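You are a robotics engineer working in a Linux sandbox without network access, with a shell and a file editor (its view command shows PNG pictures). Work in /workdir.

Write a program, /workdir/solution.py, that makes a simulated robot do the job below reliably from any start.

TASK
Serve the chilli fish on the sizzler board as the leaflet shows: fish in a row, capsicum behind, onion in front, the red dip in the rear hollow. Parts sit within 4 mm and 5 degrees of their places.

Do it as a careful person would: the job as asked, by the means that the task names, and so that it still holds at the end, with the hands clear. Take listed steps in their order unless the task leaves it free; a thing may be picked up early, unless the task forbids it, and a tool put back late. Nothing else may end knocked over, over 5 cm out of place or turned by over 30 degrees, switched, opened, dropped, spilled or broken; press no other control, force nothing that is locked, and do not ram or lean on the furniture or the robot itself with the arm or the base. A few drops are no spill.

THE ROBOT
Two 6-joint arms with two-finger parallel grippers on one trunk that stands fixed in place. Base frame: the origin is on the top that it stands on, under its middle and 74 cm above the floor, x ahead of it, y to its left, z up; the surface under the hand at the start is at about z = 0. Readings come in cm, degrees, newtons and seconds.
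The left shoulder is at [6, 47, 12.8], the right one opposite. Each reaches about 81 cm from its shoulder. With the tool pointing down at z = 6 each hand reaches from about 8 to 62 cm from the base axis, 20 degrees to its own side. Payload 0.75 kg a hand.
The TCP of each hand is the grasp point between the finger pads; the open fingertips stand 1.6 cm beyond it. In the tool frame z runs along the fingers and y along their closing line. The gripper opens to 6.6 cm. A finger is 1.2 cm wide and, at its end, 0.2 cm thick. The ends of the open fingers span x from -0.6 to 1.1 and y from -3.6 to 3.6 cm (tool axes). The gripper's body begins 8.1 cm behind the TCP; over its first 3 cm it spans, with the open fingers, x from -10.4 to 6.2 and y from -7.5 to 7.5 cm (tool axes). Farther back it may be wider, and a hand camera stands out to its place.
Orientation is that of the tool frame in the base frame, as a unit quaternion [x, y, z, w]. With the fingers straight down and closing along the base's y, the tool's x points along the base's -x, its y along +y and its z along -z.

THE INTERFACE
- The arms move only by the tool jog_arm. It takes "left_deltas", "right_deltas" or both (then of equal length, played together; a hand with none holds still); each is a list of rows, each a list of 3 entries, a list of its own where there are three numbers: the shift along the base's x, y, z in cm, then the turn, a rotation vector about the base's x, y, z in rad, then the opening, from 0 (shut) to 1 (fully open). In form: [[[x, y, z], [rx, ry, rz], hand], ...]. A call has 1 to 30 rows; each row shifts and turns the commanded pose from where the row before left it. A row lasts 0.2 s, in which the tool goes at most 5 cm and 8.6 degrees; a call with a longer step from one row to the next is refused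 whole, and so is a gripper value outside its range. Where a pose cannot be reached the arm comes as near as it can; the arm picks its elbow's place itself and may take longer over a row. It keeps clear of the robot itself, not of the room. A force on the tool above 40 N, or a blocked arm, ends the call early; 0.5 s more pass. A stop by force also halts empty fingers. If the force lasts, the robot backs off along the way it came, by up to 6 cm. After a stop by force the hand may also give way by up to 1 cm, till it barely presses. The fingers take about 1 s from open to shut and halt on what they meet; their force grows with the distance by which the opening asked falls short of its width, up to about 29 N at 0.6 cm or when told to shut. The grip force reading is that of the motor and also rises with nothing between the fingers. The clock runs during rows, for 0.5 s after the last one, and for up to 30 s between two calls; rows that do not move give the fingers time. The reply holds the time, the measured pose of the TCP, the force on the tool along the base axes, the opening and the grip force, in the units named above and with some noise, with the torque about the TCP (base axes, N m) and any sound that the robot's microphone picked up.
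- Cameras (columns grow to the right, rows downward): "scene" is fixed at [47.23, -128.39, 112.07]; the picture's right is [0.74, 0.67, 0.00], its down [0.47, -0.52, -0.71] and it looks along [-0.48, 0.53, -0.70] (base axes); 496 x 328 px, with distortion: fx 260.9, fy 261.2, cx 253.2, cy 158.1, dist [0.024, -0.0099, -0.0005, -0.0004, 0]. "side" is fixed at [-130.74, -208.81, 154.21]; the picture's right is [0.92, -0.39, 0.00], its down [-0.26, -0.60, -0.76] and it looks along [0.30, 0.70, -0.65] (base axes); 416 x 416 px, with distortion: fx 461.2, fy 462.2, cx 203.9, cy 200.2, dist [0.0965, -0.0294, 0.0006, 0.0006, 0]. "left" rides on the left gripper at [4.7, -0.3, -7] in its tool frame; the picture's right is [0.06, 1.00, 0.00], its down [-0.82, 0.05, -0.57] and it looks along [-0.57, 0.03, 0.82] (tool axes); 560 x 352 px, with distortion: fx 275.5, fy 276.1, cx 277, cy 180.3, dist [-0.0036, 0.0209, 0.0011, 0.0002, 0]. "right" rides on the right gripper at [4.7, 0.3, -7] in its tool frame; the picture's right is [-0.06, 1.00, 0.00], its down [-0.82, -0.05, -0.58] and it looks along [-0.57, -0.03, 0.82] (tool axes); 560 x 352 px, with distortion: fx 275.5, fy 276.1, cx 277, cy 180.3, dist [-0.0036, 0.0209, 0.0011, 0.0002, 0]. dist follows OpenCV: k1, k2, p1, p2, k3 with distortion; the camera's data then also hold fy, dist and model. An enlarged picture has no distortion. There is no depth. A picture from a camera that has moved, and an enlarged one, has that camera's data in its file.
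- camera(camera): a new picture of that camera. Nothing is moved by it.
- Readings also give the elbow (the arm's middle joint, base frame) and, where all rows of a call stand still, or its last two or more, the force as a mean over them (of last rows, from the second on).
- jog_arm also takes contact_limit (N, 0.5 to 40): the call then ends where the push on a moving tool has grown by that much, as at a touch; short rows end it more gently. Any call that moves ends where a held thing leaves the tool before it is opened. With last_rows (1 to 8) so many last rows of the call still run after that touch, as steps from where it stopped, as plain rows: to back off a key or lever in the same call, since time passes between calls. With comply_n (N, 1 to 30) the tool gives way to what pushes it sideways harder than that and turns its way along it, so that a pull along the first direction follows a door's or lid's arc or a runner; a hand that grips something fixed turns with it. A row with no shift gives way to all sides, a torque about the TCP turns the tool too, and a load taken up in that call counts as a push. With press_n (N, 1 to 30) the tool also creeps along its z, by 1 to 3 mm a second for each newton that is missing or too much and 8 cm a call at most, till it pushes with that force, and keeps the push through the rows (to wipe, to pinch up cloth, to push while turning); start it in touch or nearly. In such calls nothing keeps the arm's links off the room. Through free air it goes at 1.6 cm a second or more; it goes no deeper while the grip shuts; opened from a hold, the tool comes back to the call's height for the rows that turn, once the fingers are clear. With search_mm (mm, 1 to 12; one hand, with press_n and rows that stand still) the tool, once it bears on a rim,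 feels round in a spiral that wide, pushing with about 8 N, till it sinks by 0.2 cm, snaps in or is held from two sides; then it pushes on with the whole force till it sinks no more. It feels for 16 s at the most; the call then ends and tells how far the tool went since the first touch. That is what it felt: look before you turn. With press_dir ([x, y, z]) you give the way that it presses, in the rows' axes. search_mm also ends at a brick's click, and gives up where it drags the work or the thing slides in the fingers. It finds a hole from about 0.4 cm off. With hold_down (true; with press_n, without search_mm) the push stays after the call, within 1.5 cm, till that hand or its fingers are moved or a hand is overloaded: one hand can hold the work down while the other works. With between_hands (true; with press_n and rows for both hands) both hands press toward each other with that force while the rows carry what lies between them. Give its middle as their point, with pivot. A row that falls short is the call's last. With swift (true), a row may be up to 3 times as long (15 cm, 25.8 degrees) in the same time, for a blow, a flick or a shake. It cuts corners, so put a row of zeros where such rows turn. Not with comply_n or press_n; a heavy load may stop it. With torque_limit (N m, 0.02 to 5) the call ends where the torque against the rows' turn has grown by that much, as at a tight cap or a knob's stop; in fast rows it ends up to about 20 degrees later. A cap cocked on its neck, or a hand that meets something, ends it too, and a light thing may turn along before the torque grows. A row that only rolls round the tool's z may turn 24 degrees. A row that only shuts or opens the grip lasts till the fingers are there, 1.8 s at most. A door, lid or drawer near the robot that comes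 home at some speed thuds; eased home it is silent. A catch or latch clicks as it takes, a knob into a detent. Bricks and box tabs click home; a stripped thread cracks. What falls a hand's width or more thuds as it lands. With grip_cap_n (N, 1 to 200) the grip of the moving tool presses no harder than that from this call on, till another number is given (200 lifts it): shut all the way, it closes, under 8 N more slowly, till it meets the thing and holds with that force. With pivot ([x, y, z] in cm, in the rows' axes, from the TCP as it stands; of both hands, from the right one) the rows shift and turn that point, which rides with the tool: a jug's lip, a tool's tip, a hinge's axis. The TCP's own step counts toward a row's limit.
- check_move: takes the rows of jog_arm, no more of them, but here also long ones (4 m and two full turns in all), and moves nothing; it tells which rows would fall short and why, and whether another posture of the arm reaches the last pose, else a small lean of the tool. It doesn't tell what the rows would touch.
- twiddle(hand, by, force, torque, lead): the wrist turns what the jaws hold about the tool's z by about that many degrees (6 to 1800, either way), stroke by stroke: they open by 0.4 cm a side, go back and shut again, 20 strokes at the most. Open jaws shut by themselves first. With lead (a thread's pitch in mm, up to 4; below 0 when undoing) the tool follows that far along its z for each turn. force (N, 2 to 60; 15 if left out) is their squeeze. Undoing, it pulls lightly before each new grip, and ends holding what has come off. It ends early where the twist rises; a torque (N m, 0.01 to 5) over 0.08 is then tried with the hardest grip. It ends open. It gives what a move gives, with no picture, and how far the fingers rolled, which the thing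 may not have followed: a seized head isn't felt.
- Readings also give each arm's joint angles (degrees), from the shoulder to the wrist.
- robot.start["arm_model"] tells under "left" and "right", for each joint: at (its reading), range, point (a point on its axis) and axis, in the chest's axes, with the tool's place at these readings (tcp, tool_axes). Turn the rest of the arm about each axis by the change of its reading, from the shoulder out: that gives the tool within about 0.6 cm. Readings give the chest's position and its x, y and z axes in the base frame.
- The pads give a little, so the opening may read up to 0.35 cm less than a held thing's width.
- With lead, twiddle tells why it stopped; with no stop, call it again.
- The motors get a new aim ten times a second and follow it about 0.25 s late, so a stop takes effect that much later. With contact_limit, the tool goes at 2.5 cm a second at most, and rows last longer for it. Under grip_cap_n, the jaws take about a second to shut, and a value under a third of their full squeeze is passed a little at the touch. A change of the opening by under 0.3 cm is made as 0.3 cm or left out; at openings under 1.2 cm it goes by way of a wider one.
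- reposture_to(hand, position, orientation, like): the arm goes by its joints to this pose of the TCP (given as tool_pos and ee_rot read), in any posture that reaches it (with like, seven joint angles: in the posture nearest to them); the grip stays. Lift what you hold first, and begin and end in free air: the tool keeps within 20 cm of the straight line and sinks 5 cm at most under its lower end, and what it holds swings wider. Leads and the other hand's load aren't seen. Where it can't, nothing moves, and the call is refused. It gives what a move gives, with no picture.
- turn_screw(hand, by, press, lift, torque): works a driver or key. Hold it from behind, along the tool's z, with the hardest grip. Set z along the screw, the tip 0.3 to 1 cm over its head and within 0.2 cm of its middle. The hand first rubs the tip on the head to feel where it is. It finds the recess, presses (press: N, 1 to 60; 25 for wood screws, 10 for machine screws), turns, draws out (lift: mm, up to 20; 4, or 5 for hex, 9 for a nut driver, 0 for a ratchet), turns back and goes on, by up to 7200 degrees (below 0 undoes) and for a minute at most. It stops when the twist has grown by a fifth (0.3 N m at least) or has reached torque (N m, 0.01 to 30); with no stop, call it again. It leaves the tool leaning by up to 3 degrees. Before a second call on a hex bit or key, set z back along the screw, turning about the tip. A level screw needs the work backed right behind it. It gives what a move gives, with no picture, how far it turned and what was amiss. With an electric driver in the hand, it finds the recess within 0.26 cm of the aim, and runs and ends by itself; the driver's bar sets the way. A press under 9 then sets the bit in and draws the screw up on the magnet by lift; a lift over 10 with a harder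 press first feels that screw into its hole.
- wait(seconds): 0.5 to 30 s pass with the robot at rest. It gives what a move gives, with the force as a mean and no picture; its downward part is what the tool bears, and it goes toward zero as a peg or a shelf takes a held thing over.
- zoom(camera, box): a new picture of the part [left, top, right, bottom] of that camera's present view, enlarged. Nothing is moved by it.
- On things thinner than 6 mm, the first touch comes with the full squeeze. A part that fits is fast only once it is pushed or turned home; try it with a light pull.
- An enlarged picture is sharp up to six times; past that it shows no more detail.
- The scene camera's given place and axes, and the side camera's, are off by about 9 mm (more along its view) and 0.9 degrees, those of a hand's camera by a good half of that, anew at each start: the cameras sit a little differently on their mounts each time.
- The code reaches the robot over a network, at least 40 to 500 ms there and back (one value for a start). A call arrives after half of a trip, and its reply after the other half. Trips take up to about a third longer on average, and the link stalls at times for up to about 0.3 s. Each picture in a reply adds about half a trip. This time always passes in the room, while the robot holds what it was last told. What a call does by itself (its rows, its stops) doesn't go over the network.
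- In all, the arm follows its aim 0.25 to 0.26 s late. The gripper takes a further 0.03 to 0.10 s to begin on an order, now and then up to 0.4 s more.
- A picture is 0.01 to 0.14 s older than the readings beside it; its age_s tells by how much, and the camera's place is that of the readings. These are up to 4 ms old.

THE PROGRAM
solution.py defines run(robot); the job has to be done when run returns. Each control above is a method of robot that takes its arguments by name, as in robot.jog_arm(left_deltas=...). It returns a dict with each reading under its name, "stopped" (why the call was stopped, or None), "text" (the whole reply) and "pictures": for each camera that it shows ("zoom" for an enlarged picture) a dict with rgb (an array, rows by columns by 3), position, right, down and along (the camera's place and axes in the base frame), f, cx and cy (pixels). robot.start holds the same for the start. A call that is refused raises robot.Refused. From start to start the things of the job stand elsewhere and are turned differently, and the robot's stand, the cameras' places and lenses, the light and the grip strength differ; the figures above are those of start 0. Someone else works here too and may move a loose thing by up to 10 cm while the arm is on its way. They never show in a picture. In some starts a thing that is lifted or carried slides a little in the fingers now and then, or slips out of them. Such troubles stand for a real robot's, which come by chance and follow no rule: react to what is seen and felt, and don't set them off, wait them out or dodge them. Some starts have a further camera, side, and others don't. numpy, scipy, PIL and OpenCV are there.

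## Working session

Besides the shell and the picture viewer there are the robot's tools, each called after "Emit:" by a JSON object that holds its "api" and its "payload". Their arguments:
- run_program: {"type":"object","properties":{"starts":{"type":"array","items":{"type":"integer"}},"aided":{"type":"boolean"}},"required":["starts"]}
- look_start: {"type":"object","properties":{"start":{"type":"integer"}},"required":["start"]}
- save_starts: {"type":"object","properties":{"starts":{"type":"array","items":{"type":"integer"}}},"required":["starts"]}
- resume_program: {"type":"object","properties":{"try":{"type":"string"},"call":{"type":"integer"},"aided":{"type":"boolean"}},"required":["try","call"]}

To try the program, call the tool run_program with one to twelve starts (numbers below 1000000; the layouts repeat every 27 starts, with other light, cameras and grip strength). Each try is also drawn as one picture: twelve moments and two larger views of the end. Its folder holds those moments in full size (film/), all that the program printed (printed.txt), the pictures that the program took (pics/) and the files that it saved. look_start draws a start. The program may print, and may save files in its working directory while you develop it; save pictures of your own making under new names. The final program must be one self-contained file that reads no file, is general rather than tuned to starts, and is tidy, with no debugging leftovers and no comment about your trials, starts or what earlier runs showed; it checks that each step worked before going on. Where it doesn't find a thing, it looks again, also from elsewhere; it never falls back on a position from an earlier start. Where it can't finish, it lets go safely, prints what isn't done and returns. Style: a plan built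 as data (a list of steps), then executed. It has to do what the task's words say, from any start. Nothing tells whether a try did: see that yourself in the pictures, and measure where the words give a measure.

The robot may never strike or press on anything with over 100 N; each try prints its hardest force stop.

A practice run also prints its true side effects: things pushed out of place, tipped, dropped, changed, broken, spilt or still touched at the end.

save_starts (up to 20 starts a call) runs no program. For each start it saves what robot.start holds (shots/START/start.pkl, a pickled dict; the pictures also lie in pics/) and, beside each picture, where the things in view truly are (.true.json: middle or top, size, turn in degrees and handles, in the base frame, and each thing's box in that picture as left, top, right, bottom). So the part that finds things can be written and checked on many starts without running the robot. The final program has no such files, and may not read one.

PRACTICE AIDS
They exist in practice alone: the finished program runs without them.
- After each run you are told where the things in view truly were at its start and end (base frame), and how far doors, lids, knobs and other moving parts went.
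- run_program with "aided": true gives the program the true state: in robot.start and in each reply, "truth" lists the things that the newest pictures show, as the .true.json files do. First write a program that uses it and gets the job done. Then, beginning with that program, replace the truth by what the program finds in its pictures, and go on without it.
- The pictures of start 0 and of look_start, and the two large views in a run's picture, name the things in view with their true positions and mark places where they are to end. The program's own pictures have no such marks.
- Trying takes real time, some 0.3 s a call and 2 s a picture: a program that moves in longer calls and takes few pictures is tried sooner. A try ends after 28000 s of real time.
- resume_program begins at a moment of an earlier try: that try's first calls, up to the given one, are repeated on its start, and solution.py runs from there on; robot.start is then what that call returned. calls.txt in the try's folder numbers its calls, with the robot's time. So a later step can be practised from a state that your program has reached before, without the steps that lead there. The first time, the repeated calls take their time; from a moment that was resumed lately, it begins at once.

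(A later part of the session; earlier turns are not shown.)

```bash
cd /workdir && cat src/45_sight.py src/50_calib.py src/55_kinds.py
```

```text
# ------------------------------------------------------------------ finding and measuring

Match = collections.namedtuple("Match", "points normals pixels expected")
Fit = collections.namedtuple("Fit", "frame share count doubt")


def match_outline(shape, view, frame, reach, blocked=None):
    """Pairs the outline of a shape at a pose with the edges that a view shows near it."""
    points, normals = shape.outline(view, frame)
    visible, found, pixels = find_edges(view, view.colour(shape.colour), place(frame, points), normals, reach, blocked)
    return Match(points[found], normals[found], pixels[found], visible.sum())


def cover(view, clouds):
    """The pixels behind the fingers and behind other things, which are given as convex clouds of points."""
    mask = np.zeros(view.hidden.shape, np.uint8)
    for cloud in clouds:
        if view.local(cloud)[:, 2].mean() > 2:
            cv2.fillConvexPoly(mask, cv2.convexHull(np.int32(np.clip(view.project(cloud), -20000, 20000))), 1)
    return np.maximum(view.hidden, cv2.dilate(mask, np.ones((5, 5), np.uint8)))


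def fit(shape, views, guess, sigma, reach=0.5, others=(), pivot=(0, 0, 0)):
    """The pose at which a shape's outline lies on the edges in some views, within reach cm of a guess.

    sigma tells how far the guess may be off at the shape's pivot: three shifts and three turns (rad).
    The result also tells what share of the outline in view fits, how many of its points are in view,
    and by how many cm a pixel's error could move the pivot sideways.
    """
    frame, about, fringe = guess, pose(pivot), shape.fringe
    scales = [view.focal / np.linalg.norm(view.eye - place(guess, pivot)) for view in views]
    covers = [cover(view, others) for view in views]
    for width in (reach, reach, reach / 2, min(reach / 3, 0.2), 0.12):
        reaches = [max(3, round(width * scale)) for scale in scales]
        matches = [match_outline(shape, view, frame, *rest) for view, *rest in zip(views, reaches, covers)]
        for _ in range(2):
            blocks, errors = [], []
            for view, match in zip(views, matches):
                points = place(frame, match.points)
                slope = view.slope(points, match.normals)
                blocks.append(np.c_[slope, np.cross(points - place(frame, pivot), slope), np.ones(len(points))])
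                errors.append(((view.project(points) - match.pixels) * match.normals).sum(1) + fringe)
            errors = np.concatenate(errors)
            prior = np.r_[offset(guess @ about, frame @ about), fringe - shape.fringe]
            step = robust_step(np.vstack(blocks), errors, max(reaches) / 3, prior, [*sigma, 0.4])
            frame, fringe = shifted(frame @ about, step[:6]) @ inverse(about), fringe + step[6]
    fitting = np.exp(-0.5 * (errors / max(1.3, 0.06 * max(scales))) ** 2)
    jacobian = np.vstack(blocks) * fitting[:, None]
    spread = np.linalg.inv(jacobian.T @ jacobian + np.diag(np.r_[sigma, 0.4] ** -2))[:2, :2]
    count = sum(match.expected for match in matches)
    return Fit(frame, fitting.sum() / max(count, 20), count, np.linalg.norm(spread, 2) ** 0.5)


class Trace:
    """The outline of a thing just as one view showed it. It holds for later views from the same side."""
    fringe = 0.0

    def __init__(self, shape, view, frame, others):
        match = match_outline(shape, view, frame, 4, cover(view, others))
        rays = at_height((match.pixels - view.centre) / view.focal, 1)
        self.points = place(inverse(frame) @ view.frame, rays * view.local(place(frame, match.points))[:, 2:])
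        self.normals, self.colour = match.normals, shape.colour

    def outline(self, view, frame):
        return self.points, self.normals


def edge_strength(shape, views, frame):
    """How clearly an outline shows as an edge, whether the inside is the darker or the lighter."""
    strengths = [0.0]
    for view in views:
        points, normals = shape.outline(view, frame)
        points = place(frame, points)
        steps = np.arange(-4, 4.1)[:, None] * view.focal / np.linalg.norm(view.eye - frame[:3, 3]) / 12
        lines = view.project(points)[:, None] + steps * normals[:, None]
        strengths += list(np.abs(np.diff(sample(view.colour(shape.colour), lines))).max(1)[view.sees(points)])
    return np.percentile(strengths, 35)


class Overhead:
    """A map of one colour seen from above, pieced together from views."""
    cell = 0.4
    grid = np.stack(np.broadcast_arrays(*np.meshgrid(np.arange(8, 62, cell), np.arange(-72, 76, cell)), 0.0), -1)

    def __init__(self, views, colour, heights):
        points = self.grid + np.asarray(heights)[..., None] * UP
        total, self.seen = np.zeros(points.shape[:2]), np.zeros(points.shape[:2])
        for view in views:
            pixels = view.project(points)
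            steep = np.clip(unit(view.eye - points)[..., 2] - 0.45, 0, 1)
            weight = (sample(view.hidden, pixels, 1) < 0.5) * steep ** 4
            total += weight * sample(view.colour(colour), pixels)
            self.seen += weight
        self.value = total / (self.seen + 1e-12)

    def find(self, length, width, yaws, count, border=1.1):
        """The level poses at which the colour best fills a box and not its border, each with its score up to 1."""
        votes = ((2 * self.value - 1) * (self.seen > 1e-7)).astype(np.float32)
        half = int((np.hypot(length, width) / 2 + border) / self.cell) + 2
        grid = np.stack(np.meshgrid(*[np.arange(-half, half + 1) * self.cell] * 2), -1)
        radius, scores = min(length / 2, width / 2, 2.5), []
        for yaw in yaws:
            local = np.abs(grid @ flat(yaw=yaw)[:2, :2]) - [length / 2 - radius, width / 2 - radius]
            beyond = np.linalg.norm(np.maximum(local, 0), axis=-1) + np.minimum(local.max(-1), 0) - radius
            inside, outside = (beyond < 0) & (beyond > -3), (beyond > border / 3) & (beyond < border * 4 / 3)
            kernel = np.float32(inside / inside.sum() - outside / outside.sum()) / 2
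            scores.append(cv2.filter2D(votes, -1, kernel, borderType=cv2.BORDER_CONSTANT))
        best, turns, found = np.max(scores, 0), np.argmax(scores, 0), []
        for _ in range(count):
            spot = np.unravel_index(best.argmax(), best.shape)
            found.append((flat(*self.grid[spot][:2], 0, yaws[turns[spot]]), best[spot]))
            best[np.linalg.norm(self.grid - self.grid[spot], axis=-1) < max(2.6, length / 2)] = -1
        return found


# ------------------------------------------------------------------ calibration

def finger_edges(gap):
    points, tangents = [], []
    for side in (1, -1):
        corners = finger_points(FINGER, gap, side)
        for start, count, low, high in ((0, 20, 0, 0.96), (2, 6, 0.2, 0.8), (3, 24, 0.03, 1)):
            edge = corners[start + 1] - corners[start]
            points.append(corners[start] + np.linspace(low, high, count)[:, None] * edge)
            tangents.append(np.tile(edge * side, (count, 1)))
    return np.vstack(points), np.vstack(tangents)


def calibrate_mount(arm, views):
    """Finds how the camera sits on the hand from the fingers' edges. Tells what share of them fit."""
    points, tangents = finger_edges(views[0].gap)
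    dark = np.min([view.colour("dark") for view in views], axis=0)
    view, nothing = copy.copy(views[0]), np.zeros(dark.shape, np.uint8)
    view.frame = arm.given_mount
    normals, soft = view.normals(points, tangents), cv2.GaussianBlur(dark, (0, 0), 2)
    grid = np.arange(-1.2, 1.21, 0.15)
    shifts = np.stack(np.meshgrid(grid, grid, 1.4 * grid), -1).reshape(-1, 3)
    pixels = view.project(points - shifts[:, None])
    contrast = (sample(soft, pixels - 4 * normals) - sample(soft, pixels + 4 * normals)).sum(1)
    view.frame = moved(view.frame, shifts[contrast.argmax()])
    for reach in (8, 5, 3, 3):
        normals = view.normals(points, tangents)
        visible, found, pixels = find_edges(view, dark, points, normals, reach, nothing)
        for _ in range(3):
            errors = ((view.project(points) - pixels) * normals).sum(1)[found]
            slope = view.slope(points, normals)[found]
            jacobian = -np.c_[slope, np.cross(points[found] - view.eye, slope)]
            step = robust_step(jacobian / 0.5, errors / 0.5, reach / 2, offset(arm.given_mount, view.frame),
                               [0.45] * 3 + [0.007] * 3)
            view.frame = shifted(view.frame, step)
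    arm.mount = view.frame
    return (np.abs(errors) < 1).sum() / max(visible.sum(), 1)


def calibrate_joints(views, board):
    """Fits the arms' joint biases and the board's pose to the board's outline in all views."""
    arms = list({view.arm.side: view.arm for view in views}.values())
    sigma = np.r_[np.tile(np.radians([1.2, 0.7, 0.7, 3, 2, 4]), len(arms)), 5, 5, 0.3]
    for reach in (24, 24, 16, 10, 6, 4, 3):
        matches = [match_outline(BOARD_SHAPE, view, board, reach) for view in views]
        for _ in range(3):
            blocks, errors = [], []
            for view, match in zip(views, matches):
                points = place(board, match.points)
                slope = view.slope(points, match.normals)
                _, joints, axes = view.arm.forward(view.reading + view.arm.bias)
                block = np.zeros((len(points), len(sigma)))
                column = 6 * arms.index(view.arm)
                block[:, column:column + 6] = -(np.cross(axes, points[:, None] - joints) * slope[:, None]).sum(2)
                block[:, -3:] = np.c_[slope[:, :2], np.cross(points - board[:3, 3], slope)[:, 2]]
                blocks.append(block)
                errors.append(((view.project(points) - match.pixels) * match.normals).sum(1))
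            prior = np.r_[np.concatenate([arm.bias for arm in arms]), 0, 0, 0]
            step = robust_step(np.vstack(blocks), np.concatenate(errors), max(reach / 4, 1.0), prior, sigma)
            for arm, change in zip(arms, step[:-3].reshape(-1, 6)):
                arm.bias = arm.bias + change
            board = shifted(board, np.r_[step[-3:-1], 0, 0, 0, step[-1]])
            for view in views:
                view.update()
    shares = [(np.abs(error) < 2).sum() / max(match.expected, 1) for error, match in zip(errors, matches)]
    return board, shares


# ------------------------------------------------------------------ kinds of things and how to take them

TIP = np.array([0.3, 0.0, 1.6])

# How far a finger opens beyond a thing, how far it then keeps from others, and what that costs in a plan.
Room = collections.namedtuple("Room", "opening keep cost")
ROOMS = [Room(0.7, 0.35, 0.0), Room(0.45, 0.2, 0.6), Room(0.27, 0.1, 2.0), Room(0.2, 0.0, 7.0)]

Grip = collections.namedtuple("Grip", "tool pinch width cost")
Blot = collections.namedtuple("Blot", "colour length width z x")


def hand_cloud(gap, shut):
    """Points on the lower faces of the hand, and where its fingertips pass as they close from gap to shut."""
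    finger = [block(np.linspace(-0.3, 0.95, 4), (shut / 2, (shut + gap) / 4 + 0.1), [TIP[2]])]
    for rise in (0, 0.3, 0.6, 1.0, 1.5, 2.0, 2.7, 3.5, 5.0):
        xs = np.linspace(-0.3 - 0.37 * rise, 0.95 + 0.2 * rise, 4)
        finger += [block(xs, [gap / 2 + 0.2 + 0.43 * rise], [TIP[2] - rise]), block(xs[::3], [gap / 2], [TIP[2] - rise])]
    finger = np.vstack(finger)
    body = block(np.linspace(-10.4, 6.2, 6), np.linspace(-7.5, 7.5, 6), [-8.1])
    return np.vstack([finger, finger * [1, -1, 1], body, block((3, 6.5), (-2.5, 0, 2.5), [-6])])


def pinches(point, yaw, width, tips, cost=0.0, roll=0.0, leans=range(-30, 31, 10)):
    """Grips that close on a point of a thing, along its y turned by yaw and roll, from both sides and leaning.

    tips gives, for some heights of the fingertips over the thing's foot, what they cost in a plan.
    """
    grips = []
    for tip, extra in tips.items():
        pinch = np.r_[point[:2], max(point[2], tip + 0.25)]
        line = flat(*pinch, yaw) @ pose(rotation=turn([np.radians(roll), 0, 0]))
        for lean in leans:
            sine, cosine = np.sin(np.radians(lean)), np.cos(np.radians(lean))
            aside = 0.5 * sine
            depth = (pinch[2] - tip - abs(0.6 * sine) + aside * sine) / cosine
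            pad = TIP + [aside, 0, -depth]
            price = cost + extra + lean ** 2 / (200 if lean > 0 else 150 if roll else 400)
            grips += [Grip(line @ tool_pose((0, 0, 0), side, lean) @ pose(-pad), pinch, width, price) for side in (0, 180)]
    return grips


def layers(points, heights):
    """The outlines of a rounded body, each with the height that it reaches."""
    hulls = [cv2.convexHull(np.float32(points[points[:, 2] >= low, :2]))[:, 0] for low in (0, *heights[:-1])]
    return [at_height(hull, high) for hull, high in zip(hulls, heights)]


class Kind:
    """What is known of a kind of thing.

    shape is its outline in a picture and blot the patch of colour that it is found by. levels are its
    tops and hollows, later ones drawn over earlier ones. bears tells whether others stand on it, and
    turns in how many ways it looks the same. A kind that may tumble has a body, which is its shape from
    all sides, and lies, the turns from which the search for its pose begins. A kind that is seated in a
    hollow may brush the hollow's edge with the fingers, is rubbed to and fro till it sinks in, and is
    let go from a small drop.
    """

    def __init__(self, name, count, shape, blot, levels, grips=(), force=5, bears=False, turns=1, body=None, lies=(),
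                 brush=0.0, rubs=(), drop=0.0):
        self.name, self.count, self.shape, self.blot, self.levels = name, count, shape, blot, levels
        self.grips, self.force, self.bears, self.turns = grips, force, bears, turns
        self.body, self.lies, self.brush, self.rubs, self.drop = body, lies, brush, rubs, drop
        self.cloud = np.vstack([*levels, *(level * [0.85, 0.85, 0] for level in levels)])
        self.middle = np.array([blot.x, 0, blot.z])
        self.hands = [np.array([place(grip.tool, hand_cloud(opening(grip, room), grip.width)) for grip in grips])
                      for room in ROOMS]

    def may_lie_on(self, other):
        if other.name == self.name or (self.name, other.name) == ("spoon", "dish"):
            return False
        return other.bears or self.lies is other.lies is PIECE_LIES


class Tumbled(Kind):
    """A thing of a kind that has come to lie at a pose in its level frame. It is taken by its ends."""

    def __init__(self, kind, lie):
        grip = kind.grips[0]
        self.lie, self.points = lie, place(lie, kind.cloud if kind.turns > 1 else kind.body.points)
        pinch, top, leans = place(lie, grip.pinch), self.points[:, 2].max(), range(-45, 40, 10)
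        tips = {max(pinch[2] - 0.7, 0.3): 0, max(pinch[2] - 0.3, 0.5): 0.8}
        ends = pinches(pinch, 90, grip.width - 0.1, tips, leans=leans)
        sides = pinches(self.points.mean(0), 0, np.ptp(self.points[:, 1]), tips, 3.0)
        super().__init__(kind.name, 0, Posed(kind.body, lie), kind.blot._replace(z=place(lie, kind.middle)[2]),
                         layers(self.points, (top - 0.6, top - 0.3, top)), ends + sides)

    def righted(self, most):
        """Its pose over a floor when it is rolled toward upright, by so many degrees at the most."""
        roll = np.clip(np.arctan2(self.lie[1, 2], self.lie[2, 2]), *np.radians([-most, most]))
        frame = pose(rotation=turn([roll, 0, 0])) @ pose(-self.middle)
        return moved(frame, (0.1 - place(frame, self.points)[:, 2].min()) * UP)


def opening(grip, room):
    return min(grip.width + 2 * room.opening, FULL_GAP)


def lies(sides, tilts):
    """Turns by some rolls and pitches, each way round."""
    return [flat(yaw=side) @ pose(rotation=turn(np.radians([*tilt, 0]))) for side in sides for tilt in tilts]


PIECE_LIES = lies((0, 180), [(roll, 0) for roll in range(0, 360, 45)] + [(0, 35), (0, -35)])


def chunk(name, colour, fringe):
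    skin = Skin(chunk_arch(), colour, fringe)
    lengthwise = pinches((0, 0.25, 0.8), 90, 3.6, {0.35: 0, 0.55: 1.0}, 0.2)
    across = pinches((0, 0, 1.4), 0, 2.45, {0.5: 0, 0.85: 0.3, 1.1: 0.8, 1.35: 2.5})
    return Kind(name, 2, skin, Blot("is " + name, 3.3, 2.2, 1.2, 0), layers(skin.points, (1.1, 1.4, 1.7)),
                lengthwise + across, body=chunk_body("is " + name), lies=PIECE_LIES)


def fish():
    skin, tips = fish_skin(), {0.6: 0, 1.0: 0.6, 1.45: 4.0}
    lengthwise = [pinches((0, y, 1.3), 90, 4.55, tips, cost) for y, cost in ((0.2, 0), (-0.2, 0.5), (0.6, 0.7))]
    across = [pinches((x, 0.08, 1.3), 0, 3.3, tips, cost) for x, cost in ((0, 0.2), (-0.6, 0.8), (0.6, 0.8))]
    return Kind("fish", 5, skin, Blot("is fish", 4.2, 3.0, 1.2, 0), layers(skin.points, (1.6, 1.9, 2.2, 2.45)),
                sum(lengthwise + across, []), body=skin, lies=PIECE_LIES)


def lime():
    face = Patch(circle(1.625), 2.1, "flesh", 0.25)
    return Kind("lime", 1, face, Blot("is lime", 3.9, 3.9, 2.0, 0), [at_height(circle(2.03), 2.1)],
                pinches((0, 0, 1.9), 0, 4.05, {1.1: 0, 1.5: 1.0}), turns=24, body=face,
                lies=lies([0], [(0, 0)]) + lies((0, 90, 180, 270), [(28, 0)]))


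def spoon():
    handle = [pinches((x, 0, 0.9), 0, 1.4, {0.4: 0, 0.75: 1.0, 1.1: 2.5}, cost) for x, cost in ((2.3, 0), (3.8, 1.0))]
    neck = [pinches((x, 0, 0.7), 0, 0.75, {0.45: 0}, 2.5) for x in (-1.0, -2.8)]
    levels = [at_height(rounded_box(6, 0.75, 0.3) + [-2, 0], 1.2), at_height(circle(1.0) * [2.7, 1.9] + [-6.7, 0], 1.2),
              at_height(rounded_box(8.7, 1.35, 0.2) + [5.03, 0], 1.42)]
    return Kind("spoon", 1, Spoon(), Blot("is handle", 8.6, 1.6, 1.0, 5.03), levels, sum(handle + neck, []), force=15)


def dip(name, shape):
    return Kind(name + " dip", 1, shape, Blot("is " + name, 4.8, 4.8, 2.7, 0), [at_height(circle(2.8), 3.4)],
                pinches((0, 0, 3.3), 0, 5.6, {2.2: 0}), force=10, turns=24)


# The hollows of the board, as x, y, z and yaw in its frame.
DISH_SEAT = (-4.5, 2.6, 1.4, 0)
SPOON_SEAT = (-4.8, -7.8, 1.4, 0)
HOLLOWS = {"chilli dip": (13.8, 6.8, 1.4, 0), "soy dip": (13.8, -0.2, 1.4, 0), "lime": (13.8, -7.0, 1.4, 0)}

KINDS = {kind.name: kind for kind in [
    Kind("board", 1, BOARD_SHAPE, Blot("is wood", 36.6, 22, 2.0, 0),
         [at_height(rounded_box(36.6, 22, 1.3), 2.0), place(flat(*DISH_SEAT), at_height(rounded_box(22.8, 13.9, 1.5), 0)),
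          place(flat(*SPOON_SEAT), at_height(rounded_box(20, 4.4, 1), 0)),
          *(place(flat(*seat), at_height(circle(radius), 0)) for seat, radius in zip(HOLLOWS.values(), (2.3, 2.3, 1.8)))],
         bears=True, turns=2),
    Kind("tray", 2, Patch(rounded_box(24, 30, 1.6), 1.3, "pale"), Blot("is tray", 24, 30, 1.0, 0),
         [at_height(rounded_box(24, 30, 1.6), 1.3), at_height(rounded_box(23.3, 29.3, 1.3), 0.4)], bears=True, turns=2),
    Kind("dish", 1, Leaf(LEAF_EDGE, 0.45, "leaf"), Blot("is leaf", 18.8, 10.2, 0.45, 0),
         [at_height(rounded_box(26.6, 4.4, 0.5), 2.0), at_height(rounded_box(23.4, 14.5, 2), 2.0),
          at_height(rounded_box(21.7, 12.8, 1.4), 0.45)],
         [grip for wall in (1, -1) for roll, cost in ((18, 0), (10, 3), (2, 7))
          for grip in pinches((0, 6.75 * wall, 1.3), 0, 0.7, {0.55: 0}, cost, -roll * wall, range(-35, 36, 5))],
         force=200, bears=True, brush=0.45, rubs=[(0, 0), (0, -0.45), (0, 0.4)], drop=0.25),
    dip("chilli", Dip(2.62, "bright red", -0.45)),
    dip("soy", Dip(2.79, "dark", 0.2)),
    chunk("capsicum", "green", -0.5),
    chunk("onion", "purple", -0.3),
    fish(),
    lime(),
    spoon(),
]}
```

```bash
cd /workdir && cat src/60_scene.py src/65_route.py src/80_plan.py; cat dev/mk2.sh dev/nn.sh dev/ed.py dev/log.py dev/dbg.py dev/x9.py
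```

```text
# ------------------------------------------------------------------ the table and what is on it

class Thing:
    def __init__(self, kind, frame):
        self.kind, self.frame = kind, frame
        self.upright = not kind.lies        # whether it is known not to have tumbled

    def cloud(self):
        return place(self.frame, self.kind.cloud)

    def levels(self):
        return [place(self.frame, level) for level in self.kind.levels]

    def outside(self, spot):
        """How far a spot lies outside of the thing, seen from above; below 0 within it."""
        hull = cv2.convexHull(np.float32(self.cloud()[:, :2]))
        return -cv2.pointPolygonTest(hull, (float(spot[0]), float(spot[1])), True)


class Relief:
    """A map of heights, from the levels of some bodies."""
    cell, corner, size = 0.1, np.array([0.0, -80.0]), (800, 1600)

    def __init__(self, bodies):
        self.maps = {0: np.zeros(self.size, np.float32)}
        for levels in bodies:
            layer = np.zeros(self.size, np.float32)
            for level in levels:
                corners = np.int32((level[:, :2] - self.corner) / self.cell * 16)[:, ::-1]
                cv2.fillConvexPoly(layer, np.ascontiguousarray(corners), float(level[:, 2].max()), shift=4)
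            np.maximum(self.maps[0], layer, out=self.maps[0])

    def top(self, points, keep=0):
        """The greatest height within keep cm of points."""
        if keep not in self.maps:
            width = 2 * round(keep / self.cell) + 1
            self.maps[keep] = cv2.dilate(self.maps[0], cv2.getStructuringElement(cv2.MORPH_ELLIPSE, (width, width)))
        cells = np.clip(np.rint((points[..., :2] - self.corner) / self.cell), 0, np.array(self.size) - 1).astype(int)
        return self.maps[keep][cells[..., 0], cells[..., 1]]


def cloth_levels(views):
    """The outline of the napkin, as something to keep the fingers off."""
    overhead = Overhead(views, "is cloth", 0.5)
    labels, count = ndimage.label(ndimage.binary_opening(closed(np.float32(overhead.value)) > 0.5, iterations=5))
    sizes = np.bincount(labels.ravel())[1:]
    if count == 0 or sizes.max() * overhead.cell ** 2 < 80:
        return []
    return [at_height(cv2.convexHull(np.float32(overhead.grid[labels == sizes.argmax() + 1][:, :2]))[:, 0], 0.9)]


class Scene:
    """The things on the table as last seen, all standing level at the height of what is under them.

    With tumbled, a patch of the right colour counts as a thing even if the upright outline does not fit it.
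    """

    def __init__(self, views, before=None, tumbled=False):
        self.things, self.fixtures = [], before.fixtures if before else []
        for kind in KINDS.values():
            self.find(kind, views, before.all(kind.name) if before else [], tumbled and kind.lies)
            if self.all("board") and not self.fixtures:
                shoulders = [at_height(circle(13) + view.arm.shoulder[:2], 1.1) for view in (views[0], views[-1])]
                self.fixtures = [shoulders, self.leaflet_levels(), cloth_levels(views)]

    def all(self, name):
        return [thing for thing in self.things if thing.kind.name == name]

    def one(self, name):
        if not self.all(name):
            raise Trouble("the %s is not to be seen" % name)
        return self.all(name)[0]

    def missing(self):
        return [name for name, kind in KINDS.items() if len(self.all(name)) < kind.count]

    def leaflet_levels(self):
        """The leaflet leans back behind the board: steps that keep the hands out of that space."""
        x, y = self.one("board").frame[:2, 3]
        return [at_height(rounded_box(40, 44, 1) + [x + 36 + 0.72 * z, y], z + 1) for z in range(26)]

    def relief(self, without=None):
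        return Relief(self.fixtures + [thing.levels() for thing in self.things if thing is not without])

    def bearers(self, kind):
        """The things that one of a kind may stand on."""
        return [thing for thing in self.things if thing.kind.bears and thing.kind is not kind and kind.grips]

    def bearer_of(self, thing):
        """What a thing stands on, or else the bearer nearest to it."""
        spot = place(thing.frame, thing.kind.middle)
        return min(self.bearers(thing.kind), key=lambda bearer: (max(bearer.outside(spot), 0), -bearer.frame[2, 3]))

    def standing(self, kind, frame):
        """A pose set level on what lies under it."""
        spread = block((-0.25, 0, 0.25), (-0.25, 0, 0.25), [0]) * [kind.blot.length, kind.blot.width, 0]
        foot = place(frame, kind.middle + spread)
        result = levelled(frame, kind.middle)
        result[2, 3] = np.median(Relief([thing.levels() for thing in self.bearers(kind)]).top(foot))
        return result

    def in_front(self, thing):
        """The clouds of the things that may hide some of a thing."""
        return [other.cloud() for other in self.things
                if other is not thing and other.kind.grips and not (other.kind.bears and thing.kind.grips)]

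    def patches(self, kind, views, besides=None):
        """The free patches that have a kind's colour and size, each with its score."""
        blot, found = kind.blot, []
        floor = Relief([thing.levels() for thing in self.bearers(kind)]).top(Overhead.grid)
        overhead = Overhead(views, blot.colour, ndimage.median_filter(floor, 7) + blot.z)
        if not kind.grips:
            sweeps = [range(-135, -45, 3), range(-45, 45, 3)]
        else:
            sweeps = [[0] if kind.turns > 2 else range(0, 180, 5 if blot.length > 6 else 20)]
        for yaws in sweeps:
            found += [(frame, score) for frame, score in overhead.find(blot.length, blot.width, yaws, kind.count + 8)
                      if score > 0.3 and not self.taken(kind, frame, besides)][:kind.count + 1]
        return found

    def find(self, kind, views, earlier, tumbled):
        """Adds the things of a kind that the views show: where they last were, or else where their colour is."""
        fits = [self.refine(kind, thing.frame, views) for thing in earlier]
        candidates = [(found.share ** 2, found.frame) for found in fits if found.share > 0.5]
        note("keep", kind.name, np.array([found.share for found in fits]))  #DBG
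        if sum(found.share > 0.7 for found in fits) < kind.count:
            for patch, score in self.patches(kind, views):
                found = self.settle(kind, patch, views)
                note("find", kind.name, "%.2f" % score, patch[:2, 3], "%.2f" % found.share)  #DBG
                if found.share > 0.45:
                    candidates.append((score * found.share, found.frame))
                elif tumbled:
                    candidates.append((score * 0.35, patch))
        for _, frame in sorted(candidates, key=lambda candidate: -candidate[0]):
            if len(self.all(kind.name)) < kind.count and not self.taken(kind, frame @ flat(kind.blot.x)):
                self.things.append(Thing(kind, self.standing(kind, frame)))

    def taken(self, kind, patch, besides=None):
        """Whether a patch of colour belongs to a fixture or to a thing already found."""
        spot = patch[:3, 3]
        if self.fixtures and Relief(self.fixtures).top(spot) > (0 if kind.name in ("dish", "lime") else 1):
            return True
        rivals = [thing for thing in self.things if thing is not besides and not kind.may_lie_on(thing.kind)]
        return any(thing.outside(spot) < 0.3 for thing in rivals)

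    def refine(self, kind, frame, views):
        """Fits a kind's outline near a pose, in the views that show that place best."""
        chosen = nearest(views, place(frame, kind.middle), 3 if kind.grips else 10)
        for reach in (1.0, 0.5):
            found = fit(kind.shape, chosen, self.standing(kind, frame), (1, 1, 0.1, 0.005, 0.005, 0.3), reach,
                        self.in_front(Thing(kind, frame)), kind.middle)
            frame = found.frame
        return found

    def settle(self, kind, patch, views):
        """Fits a kind's outline, either way round, to a patch of its colour."""
        fits = [self.refine(kind, patch @ flat(yaw=side) @ flat(-kind.blot.x), views)
                for side in ((0, 180) if kind.turns == 1 else (0,))]
        if kind.name == "spoon":
            return max(fits, key=lambda found: edge_strength(
                BOWL_SHAPE, nearest(views, place(found.frame, BOWL_SHAPE.points.mean(0))), found.frame))
        return max(fits, key=lambda found: found.share)

    def examine(self, thing, views):
        """Finds, from some close views, how a thing lies that may have tumbled."""
        kind, fits = thing.kind, []
        patches = [patch for patch, _ in self.patches(kind, views, thing) if apart(patch, thing.frame) < 4]
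        if not patches:
            raise Trouble("the %s is not where it was" % kind.name)
        others = [other.cloud() for other in self.things if other.kind.turns > 2 and other is not thing]
        for lie in kind.lies:
            frame = self.standing(kind, patches[0]) @ pose(kind.middle) @ lie @ pose(-kind.middle)
            for reach in (1.0, 0.5):
                found = fit(kind.body, views, frame, (0.8, 0.8, 0.6, 0.3, 0.3, 0.3), reach, others, kind.middle)
                frame = found.frame
            fits.append(found)
        found = max(fits, key=lambda found: found.share + 0.03 * (tilt_of(found.frame) < 12))
        note("   examine", kind.name, "best %.2f tilt %d" % (found.share, tilt_of(found.frame)), "upright %.2f" % max([0] + [f.share for f in fits if tilt_of(f.frame) < 12]), found.frame[:3, 3], truly(views[-1], thing, found.frame))  #DBG
        if found.share < 0.5:
            raise Trouble("it cannot be made out how the %s lies" % kind.name)
        axis = found.frame[:3, 0] if kind.turns == 1 else np.cross(UP, found.frame[:3, 2])
        level = flat(*place(found.frame, kind.middle), np.degrees(np.arctan2(axis[1], axis[0])))
        thing.frame = self.standing(kind, level)
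        lie = inverse(thing.frame) @ found.frame
        thing.upright = tilt_of(lie) < 12 and lie[2, 3] < 0.7
        if not thing.upright:
            thing.kind = Tumbled(kind, lie)

    def align(self, view, bearer, spot):
        """Corrects the arm's drift so that, round a spot, a bearer shows where it is known to stand. Gives the doubt."""
        pivot = place(inverse(bearer.frame), spot)
        found = fit(bearer.kind.shape, [view], bearer.frame, (0.3, 0.3, 0.15, 0.01, 0.01, 0.01), 0.8,
                    self.in_front(bearer), pivot)
        note("   align", bearer.kind.name, "%.2f %d %.2f" % found[1:], offset(bearer.frame @ pose(pivot), found.frame @ pose(pivot)) * [1, 1, 1, 57, 57, 57])  #DBG
        if bearer.kind.name == "tray":
            if found.count < 40 or np.linalg.norm(place(found.frame, pivot) - spot) > 0.6:
                return np.inf
        elif found.share < 0.4 and found.count > 30:
            raise Trouble("the %s is not where it was" % bearer.kind.name)
        if found.share < 0.55:
            return np.inf
        view.arm.drift = bearer.frame @ inverse(found.frame) @ view.arm.drift
        view.update()
        return found.doubt

    def sight(self, thing, view, reach=0.7, search=False):
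        """Fits a standing thing in a view, where it was last seen or, with search, a little to any side."""
        kind, fits = thing.kind, []
        sigma = (0.6, 0.6, 0.12, 0.01, 0.01, 0.2 if kind.turns == 1 else 0.001)
        for shift in at_height(np.r_[[[0, 0]], circle(0.9, 6)[:6 * search]], 0):
            fits.append(fit(kind.shape, [view], moved(thing.frame, shift), sigma, reach, self.in_front(thing), kind.middle))
            if fits[-1].share > 0.68:
                break
        return max(fits, key=lambda found: found.share)


def nearest(views, spot, count=3):
    """The views that show a spot from nearest and most steeply."""
    def merit(view):
        ring = spot + at_height(circle(2.5, 8), 0)
        return view.sees(ring).mean() ** 2 * unit(view.eye - spot)[2] ** 3 / np.linalg.norm(view.eye - spot)
    return sorted(views, key=merit)[-count:]


# ------------------------------------------------------------------ choosing grips and ways

# A place for a thing: its pose on the bearer that it is measured against, and what using it costs in a plan.
Station = collections.namedtuple("Station", "bearer frame cost")
Leg = collections.namedtuple("Leg", "arm grip start end cost")

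LEG_COST = 5.0
BOARD_RESTS = [(9.2, -7.7), (9.6, 8.2)]
TRAY_RESTS = [(x, y) for x in (-7.5, 0, 7.5) for y in (-10, -3.5, 3.5, 10)]


def rests(scene, thing, relief):
    """Free, level places on the board and the trays where a thing can wait for another grip."""
    spots = [(bearer, spot) for bearer in scene.all("board") for spot in BOARD_RESTS]
    spots += [(bearer, spot) for bearer in scene.all("tray") for spot in TRAY_RESTS]
    inside = np.vstack([thing.kind.cloud * share for share in (1.1, 0.7, 0.4)])
    floors, stations = Relief([bearer.levels() for bearer in scene.bearers(thing.kind)]), []
    for bearer, spot in spots:
        for yaw in range(0, 360, 30):
            frame = bearer.frame @ flat(*spot, 0, yaw)
            frame[2, 3] = floors.top(frame[:3, 3])
            footprint = place(frame, inside)
            even = relief.top(footprint, 0.35).max() - floors.top(place(frame, inside * 0.6)).min() < 0.05
            if even and frame[2, 3] in (np.float32(0.4), 2.0):
                stations.append(Station(bearer, frame, 0.0))
    return stations


def room_costs(kind, frames, grips, relief):
    """For grips on a thing at some poses, the index of the most room that the hand finds; len(ROOMS) for none."""
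    rooms = np.full(len(grips), len(ROOMS))
    for index in reversed(range(len(ROOMS))):
        chosen = np.flatnonzero(rooms == index + 1)
        points = kind.hands[index][grips[chosen]] @ frames[chosen, :3, :3].transpose(0, 2, 1) + frames[chosen, None, :3, 3]
        clear = (points[..., 2] + kind.brush > relief.top(points, ROOMS[index].keep) + 0.12).all(1)
        rooms[chosen[clear]] = index
    return rooms


def room_for(kind, frame, grip, relief):
    index = room_costs(kind, frame[None], np.array([[other is grip for other in kind.grips].index(True)]), relief)[0]
    return ROOMS[index] if index < len(ROOMS) else None


def shunned(tools, mishaps, spread=1):
    """A cost on tool poses near those at which something went wrong."""
    cost = np.zeros(tools.shape[:-2])
    for mishap in mishaps:
        distance = np.linalg.norm(tools[..., :3, 3] - mishap[:3, 3], axis=-1)
        twist = np.linalg.norm(tools[..., :3, :3] - mishap[:3, :3], axis=(-2, -1))
        cost += 2.5 * np.exp(-((distance / 0.7) ** 2 + (twist / 0.4) ** 2) / spread ** 2)
    return cost


def first_leg(scene, arms, thing, goal, mishaps):
    """The first pick and put of the cheapest route that takes a thing to a station, by way of rests if need be.

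    A tumbled thing is rolled over at a rest instead, best on a free part of a tray.
    """
    kind, relief = thing.kind, scene.relief(thing)
    turns = [flat(yaw=yaw) for yaw in np.arange(kind.turns) * 360 / kind.turns]
    between = rests(scene, thing, relief)
    if isinstance(kind, Tumbled):
        rolls = [(kind.righted(80), 0.0), (kind.righted(66), 1.5)]
        ends = [Station(rest.bearer, rest.frame @ roll, cost + 6 * (relief.top(rest.frame[:3, 3], 4.0) > 0.5))
                for roll, cost in rolls for rest in between]
    else:
        ends = [goal._replace(frame=goal.frame @ spin) for spin in turns]
    stations = [Station(None, thing.frame @ spin, np.inf) for spin in turns] + ends + between
    starts, goals = slice(0, len(turns)), slice(len(turns), len(turns) + len(ends))
    frames = np.array([station.frame for station in stations])
    tools = frames[:, None] @ np.array([grip.tool for grip in kind.grips])
    costs = np.array([2 * np.maximum(arm.strain(tools), arm.strain(moved(tools, 5 * UP))) for arm in arms])
    where, which = np.nonzero(np.isfinite(costs).any(0))
    rooms = np.concatenate([room_costs(kind, frames[where[first:first + 500]], which[first:first + 500], relief)
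                            for first in range(0, len(where) + 1, 500)])
    costs[:, where, which] += np.array([room.cost for room in ROOMS] + [np.inf])[rooms]
    costs += shunned(tools, mishaps) + [grip.cost / 2 + LEG_COST / 2 for grip in kind.grips]
    extra = np.array([station.cost for station in stations])
    to_go = np.full(len(stations), np.inf)
    for _ in range(4):
        to_go[goals] = 0
        onward = costs + (to_go + extra)[:, None]
        to_go = (costs + onward.min(1, keepdims=True)).min((0, 2))
    total = costs[:, starts] + onward.min(1, keepdims=True)
    arm, start, grip = np.unravel_index(total.argmin(), total.shape)
    return Leg(arms[arm], kind.grips[grip], frames[start], stations[onward[arm, :, grip].argmin()], total.min())


# ------------------------------------------------------------------ the plan

# What goes on what, its seat there (x, y, z, yaw), and how many cm and degrees it may be off.
Step = collections.namedtuple("Step", "what on seat shift twist")

PLAN = [
    Step("dish", "board", DISH_SEAT, 0.22, 1.6),
    *(Step("fish", "dish", (4.1 * slot, 0, 0.5, 90), 0.22, 2.8) for slot in range(-2, 3)),
    *(Step("capsicum", "dish", (x, 4.1, 0.5, 0), 0.22, 2.8) for x in (-4.5, 4.5)),
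    *(Step("onion", "dish", (x, -4.1, 0.5, 0), 0.22, 2.8) for x in (-4.5, 4.5)),
    *(Step(dip, "board", HOLLOWS[dip], 0.22, 2.8) for dip in ("soy dip", "chilli dip")),
    Step("spoon", "board", SPOON_SEAT, 0.22, 2.5),
    Step("lime", "board", HOLLOWS["lime"], 0.22, 2.8),
]


def run(robot):
    waiter = Waiter(robot, PLAN)
    for stage in (waiter.work, waiter.leave):
        try:
            stage()
        except (Trouble, robot.Refused) as trouble:
            print("Cannot go on:", trouble)
    for step in PLAN:
        if step not in waiter.served:
            reason = waiter.troubles.get(step, "it was not reached")
            print("Not done: %s on the %s at (%.1f, %.1f): %s" % (step.what, step.on, *step.seat[:2], reason))
#!/bin/bash
cd /workdir; cat src/[1-8]*.py dev/log.py dev/dbg.py $1 > solution.py; python3 -m py_compile solution.py
#!/bin/bash
# nn.sh run start from to
sed -n "$3,$4p" /workdir/runs/$1_start$2/notes.txt | grep -vE "^(keep|find)" | sed -E 's/ +/ /g;s/\[ /[/g;s/ \]/]/g;s/Room\(opening=//;s/, keep.*cost=[0-9.]+\)//' | cut -c1-${5:-190}
def sub(f,a,b):
    f='/workdir/src/'+f if '/' not in f else f
    s=open(f).read();assert s.count(a)==1,(f,s.count(a),a);open(f,'w').write(s.replace(a,b))
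def cut(f,a,z,b):
    """replace from a up to (not including) z"""
    f='/workdir/src/'+f if '/' not in f else f
    s=open(f).read();assert s.count(a)==1,(f,s.count(a),a);i=s.index(a);j=s.index(z,i+1) if z else len(s);open(f,'w').write(s[:i]+b+s[j:])
import pickle, time
class Logged:
    def __init__(s,robot):
        s._r=robot;s.start=robot.start;s.Refused=robot.Refused;s.log=[];s.tag=None
        s._add('start',{},robot.start)
    def _add(s,n,kw,o):
        c={k:v for k,v in o.items() if k!='pictures'}
        c['pictures']={k:{a:b for a,b in p.items() if a!='rgb'} for k,p in o.get('pictures',{}).items()}
        s.log.append(dict(call=n,kw=kw,out=c,tag=s.tag))
    def __getattr__(s,n):
        f=getattr(s._r,n)
        def g(**kw):
            o=f(**kw);s._add(n,kw,o);return o
        return g
    def dump(s):
        pickle.dump(s.log,open('log.pkl','wb'))
np.set_printoptions(precision=2,suppress=True,linewidth=200)
def note(*a):
    with open('notes.txt','a') as f: print(*[('%.2f'%x if isinstance(x,float) else x) for x in a],file=f)
def truly(view,thing,frame=None):
    """truth of the thing relative to the true board, against the belief relative to the believed board"""
    r=view.arm.robot;T=r.log[-1]['out'].get('truth')
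    if not T: return ''
    for t in T:
        if 'board' in t['name']: r.board=t
    frame=thing.frame if frame is None else frame;kind=thing.kind
    C=[t for t in T if kind.name in t['name']]
    if not C or not r.board: return ''
    B=W[0].scene.one('board').frame;M=B@inverse(flat(*r.board['centre'][:2],0,r.board['yaw']))
    c=place(frame,[0,0,kind.cloud[:,2].max()/2]);t=min(C,key=lambda t:np.linalg.norm(place(M,t['centre'])-c))
    return 'TRUE-est %s yaw %.1f tilt %s pic %d'%(place(M,t['centre'])-c,wrap(t['yaw']+yaw_of(M)-yaw_of(frame)),t['tilt'],len(r.log)-1)
W=[]
_init=Waiter.__init__
def _i(s,*a): W.append(s);_init(s,*a)
Waiter.__init__=_i
_run=run
def run(robot):
    robot=Logged(robot);robot.board=None
    for t in robot.start.get('truth',[]):
        if 'board' in t['name']: robot.board=t
    try: _run(robot)
    except Exception:
        import traceback;note('CRASH',traceback.format_exc());print('CRASH',traceback.format_exc()[-200:])
    finally: robot.dump()
FITS=[]
_fit=fit
def fit(shape,views,guess,sigma,reach=.5,others=(),pivot=(0,0,0)):
    r=_fit(shape,views,guess,sigma,reach,others,pivot)
    if len(views)==1:
        v=views[0];FITS.append(dict(i=len(v.arm.robot.log)-1,kind=([k for k in KINDS if KINDS[k].shape.colour==shape.colour and (KINDS[k].shape is shape or isinstance(shape,Trace))]+['fish'])[0],trace=(shape.points,shape.normals) if isinstance(shape,Trace) else None,guess=guess,sigma=sigma,reach=reach,others=[np.float32(cv2.convexHull(np.float32(v.project(o)))) for o in others if v.local(o)[:,2].mean()>2],pivot=pivot,found=tuple(r),frame=v.frame,tool=v.tool,mount=v.arm.mount))
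    return r
_dump=Logged.dump
def _d(s): _dump(s);pickle.dump(FITS,open('fits.pkl','wb'))
Logged.dump=_d
_go=Arm.go
def _g(s,goal,*a,**k):
    try: _go(s,goal,*a,**k)
    except Trouble:
        note('GO FAILED',len(s.robot.log),offset(s.pose,goal)*[1,1,1,57,57,57],goal[:3,3],s.force,s.strain(goal),np.degrees(s.reading));raise
Arm.go=_g
def _true(name,near=None):
    for e in reversed(W[0].arms[0].robot.log):
        C=[t for t in e['out'].get('truth') or [] if name in t['name'] and not(name=='spoon' and 0)]
        if near is not None: C=[t for t in C if np.hypot(*(np.array(t['centre'][:2])-near))<2]
        if C: return min(C,key=lambda t:0 if near is None else np.hypot(*(np.array(t['centre'][:2])-near)))
        if near is not None and e['call']=='camera' and W[0].arms[0].robot.log[-1] is e and not FINAL: return None
FINAL=[]
def verdict(step):
    b=_true(step.on)
    if not b: return ''
    G=flat(*b['centre'][:2],b['foot_top_z'][0],b['yaw'])@flat(*step.seat);t=_true(step.what,G[:2,3])
    if not t: return 'far'
    d=place(inverse(flat(*G[:3,3],b['yaw'])),[*t['centre'][:2],t['foot_top_z'][0]])
    return '(%.1f %.1f %.1f|%d|%d)'%(*d,wrap(t['yaw']-yaw_of(G))*(KINDS[step.what].turns==1),t['tilt'])
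_run2=run
def run(robot):
    _run2(robot);FINAL.append(1)
    s=' '.join(st.what[:2]+verdict(st) for st in PLAN);note('FINAL',s,'t=%d'%max(a.reply['t'] for a in W[0].arms),'spent',sum(W[0].spent.values()),'cpu %d'%time.process_time())
import os
SPOIL={}
_serve=Waiter.serve
def spoil(w,thing,n,sign):
    real=Tumbled.righted
    for k in range(n):
        w.inspect(thing,lambda f:False)
        if not isinstance(thing.kind,Tumbled): thing.kind=Tumbled(thing.kind,np.eye(4));s=sign
        else: s=-np.sign(thing.kind.lie[1,2])
        def away(self,most):
            f=pose(rotation=turn([s*np.radians(most if thing.kind.name!='lime' else 40),0,0]))@pose(-self.middle);return moved(f,(.1-place(f,self.points)[:,2].min())*UP)
        Tumbled.righted=away
        try: leg=first_leg(w.scene,w.arms,thing,None,[])
        finally: Tumbled.righted=real
        note('SPOIL',thing.kind.name,k,leg.cost);thing.frame=leg.start;thing.upright=False
        w.pick(leg.arm,thing,leg.grip);w.put(leg.end)
    raise Trouble('spoiled')
def _s(w,step):
    b=w.arms[0].robot.board['centre']
    if step is PLAN[0] and not SPOIL:
        note('cwd',os.getcwd());SPOIL[0]=0
        if np.hypot(b[0]-B2[0],b[1]-B2[1])<.06: SPOIL.update({PLAN[3]:(2,1),PLAN[6]:(1,1),PLAN[8]:(2,-1)})
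        if np.hypot(b[0]-B10[0],b[1]-B10[1])<.06: SPOIL.update({PLAN[2]:(1,-1),PLAN[7]:(2,1),PLAN[9]:(1,-1)})
    if step in SPOIL: spoil(w,w.choose(step),*SPOIL.pop(step))
    _serve(w,step)
Waiter.serve=_s
B2=[35.5, 7.4, 1.0]
B10=[34.1, 13.7, 1.0]
```

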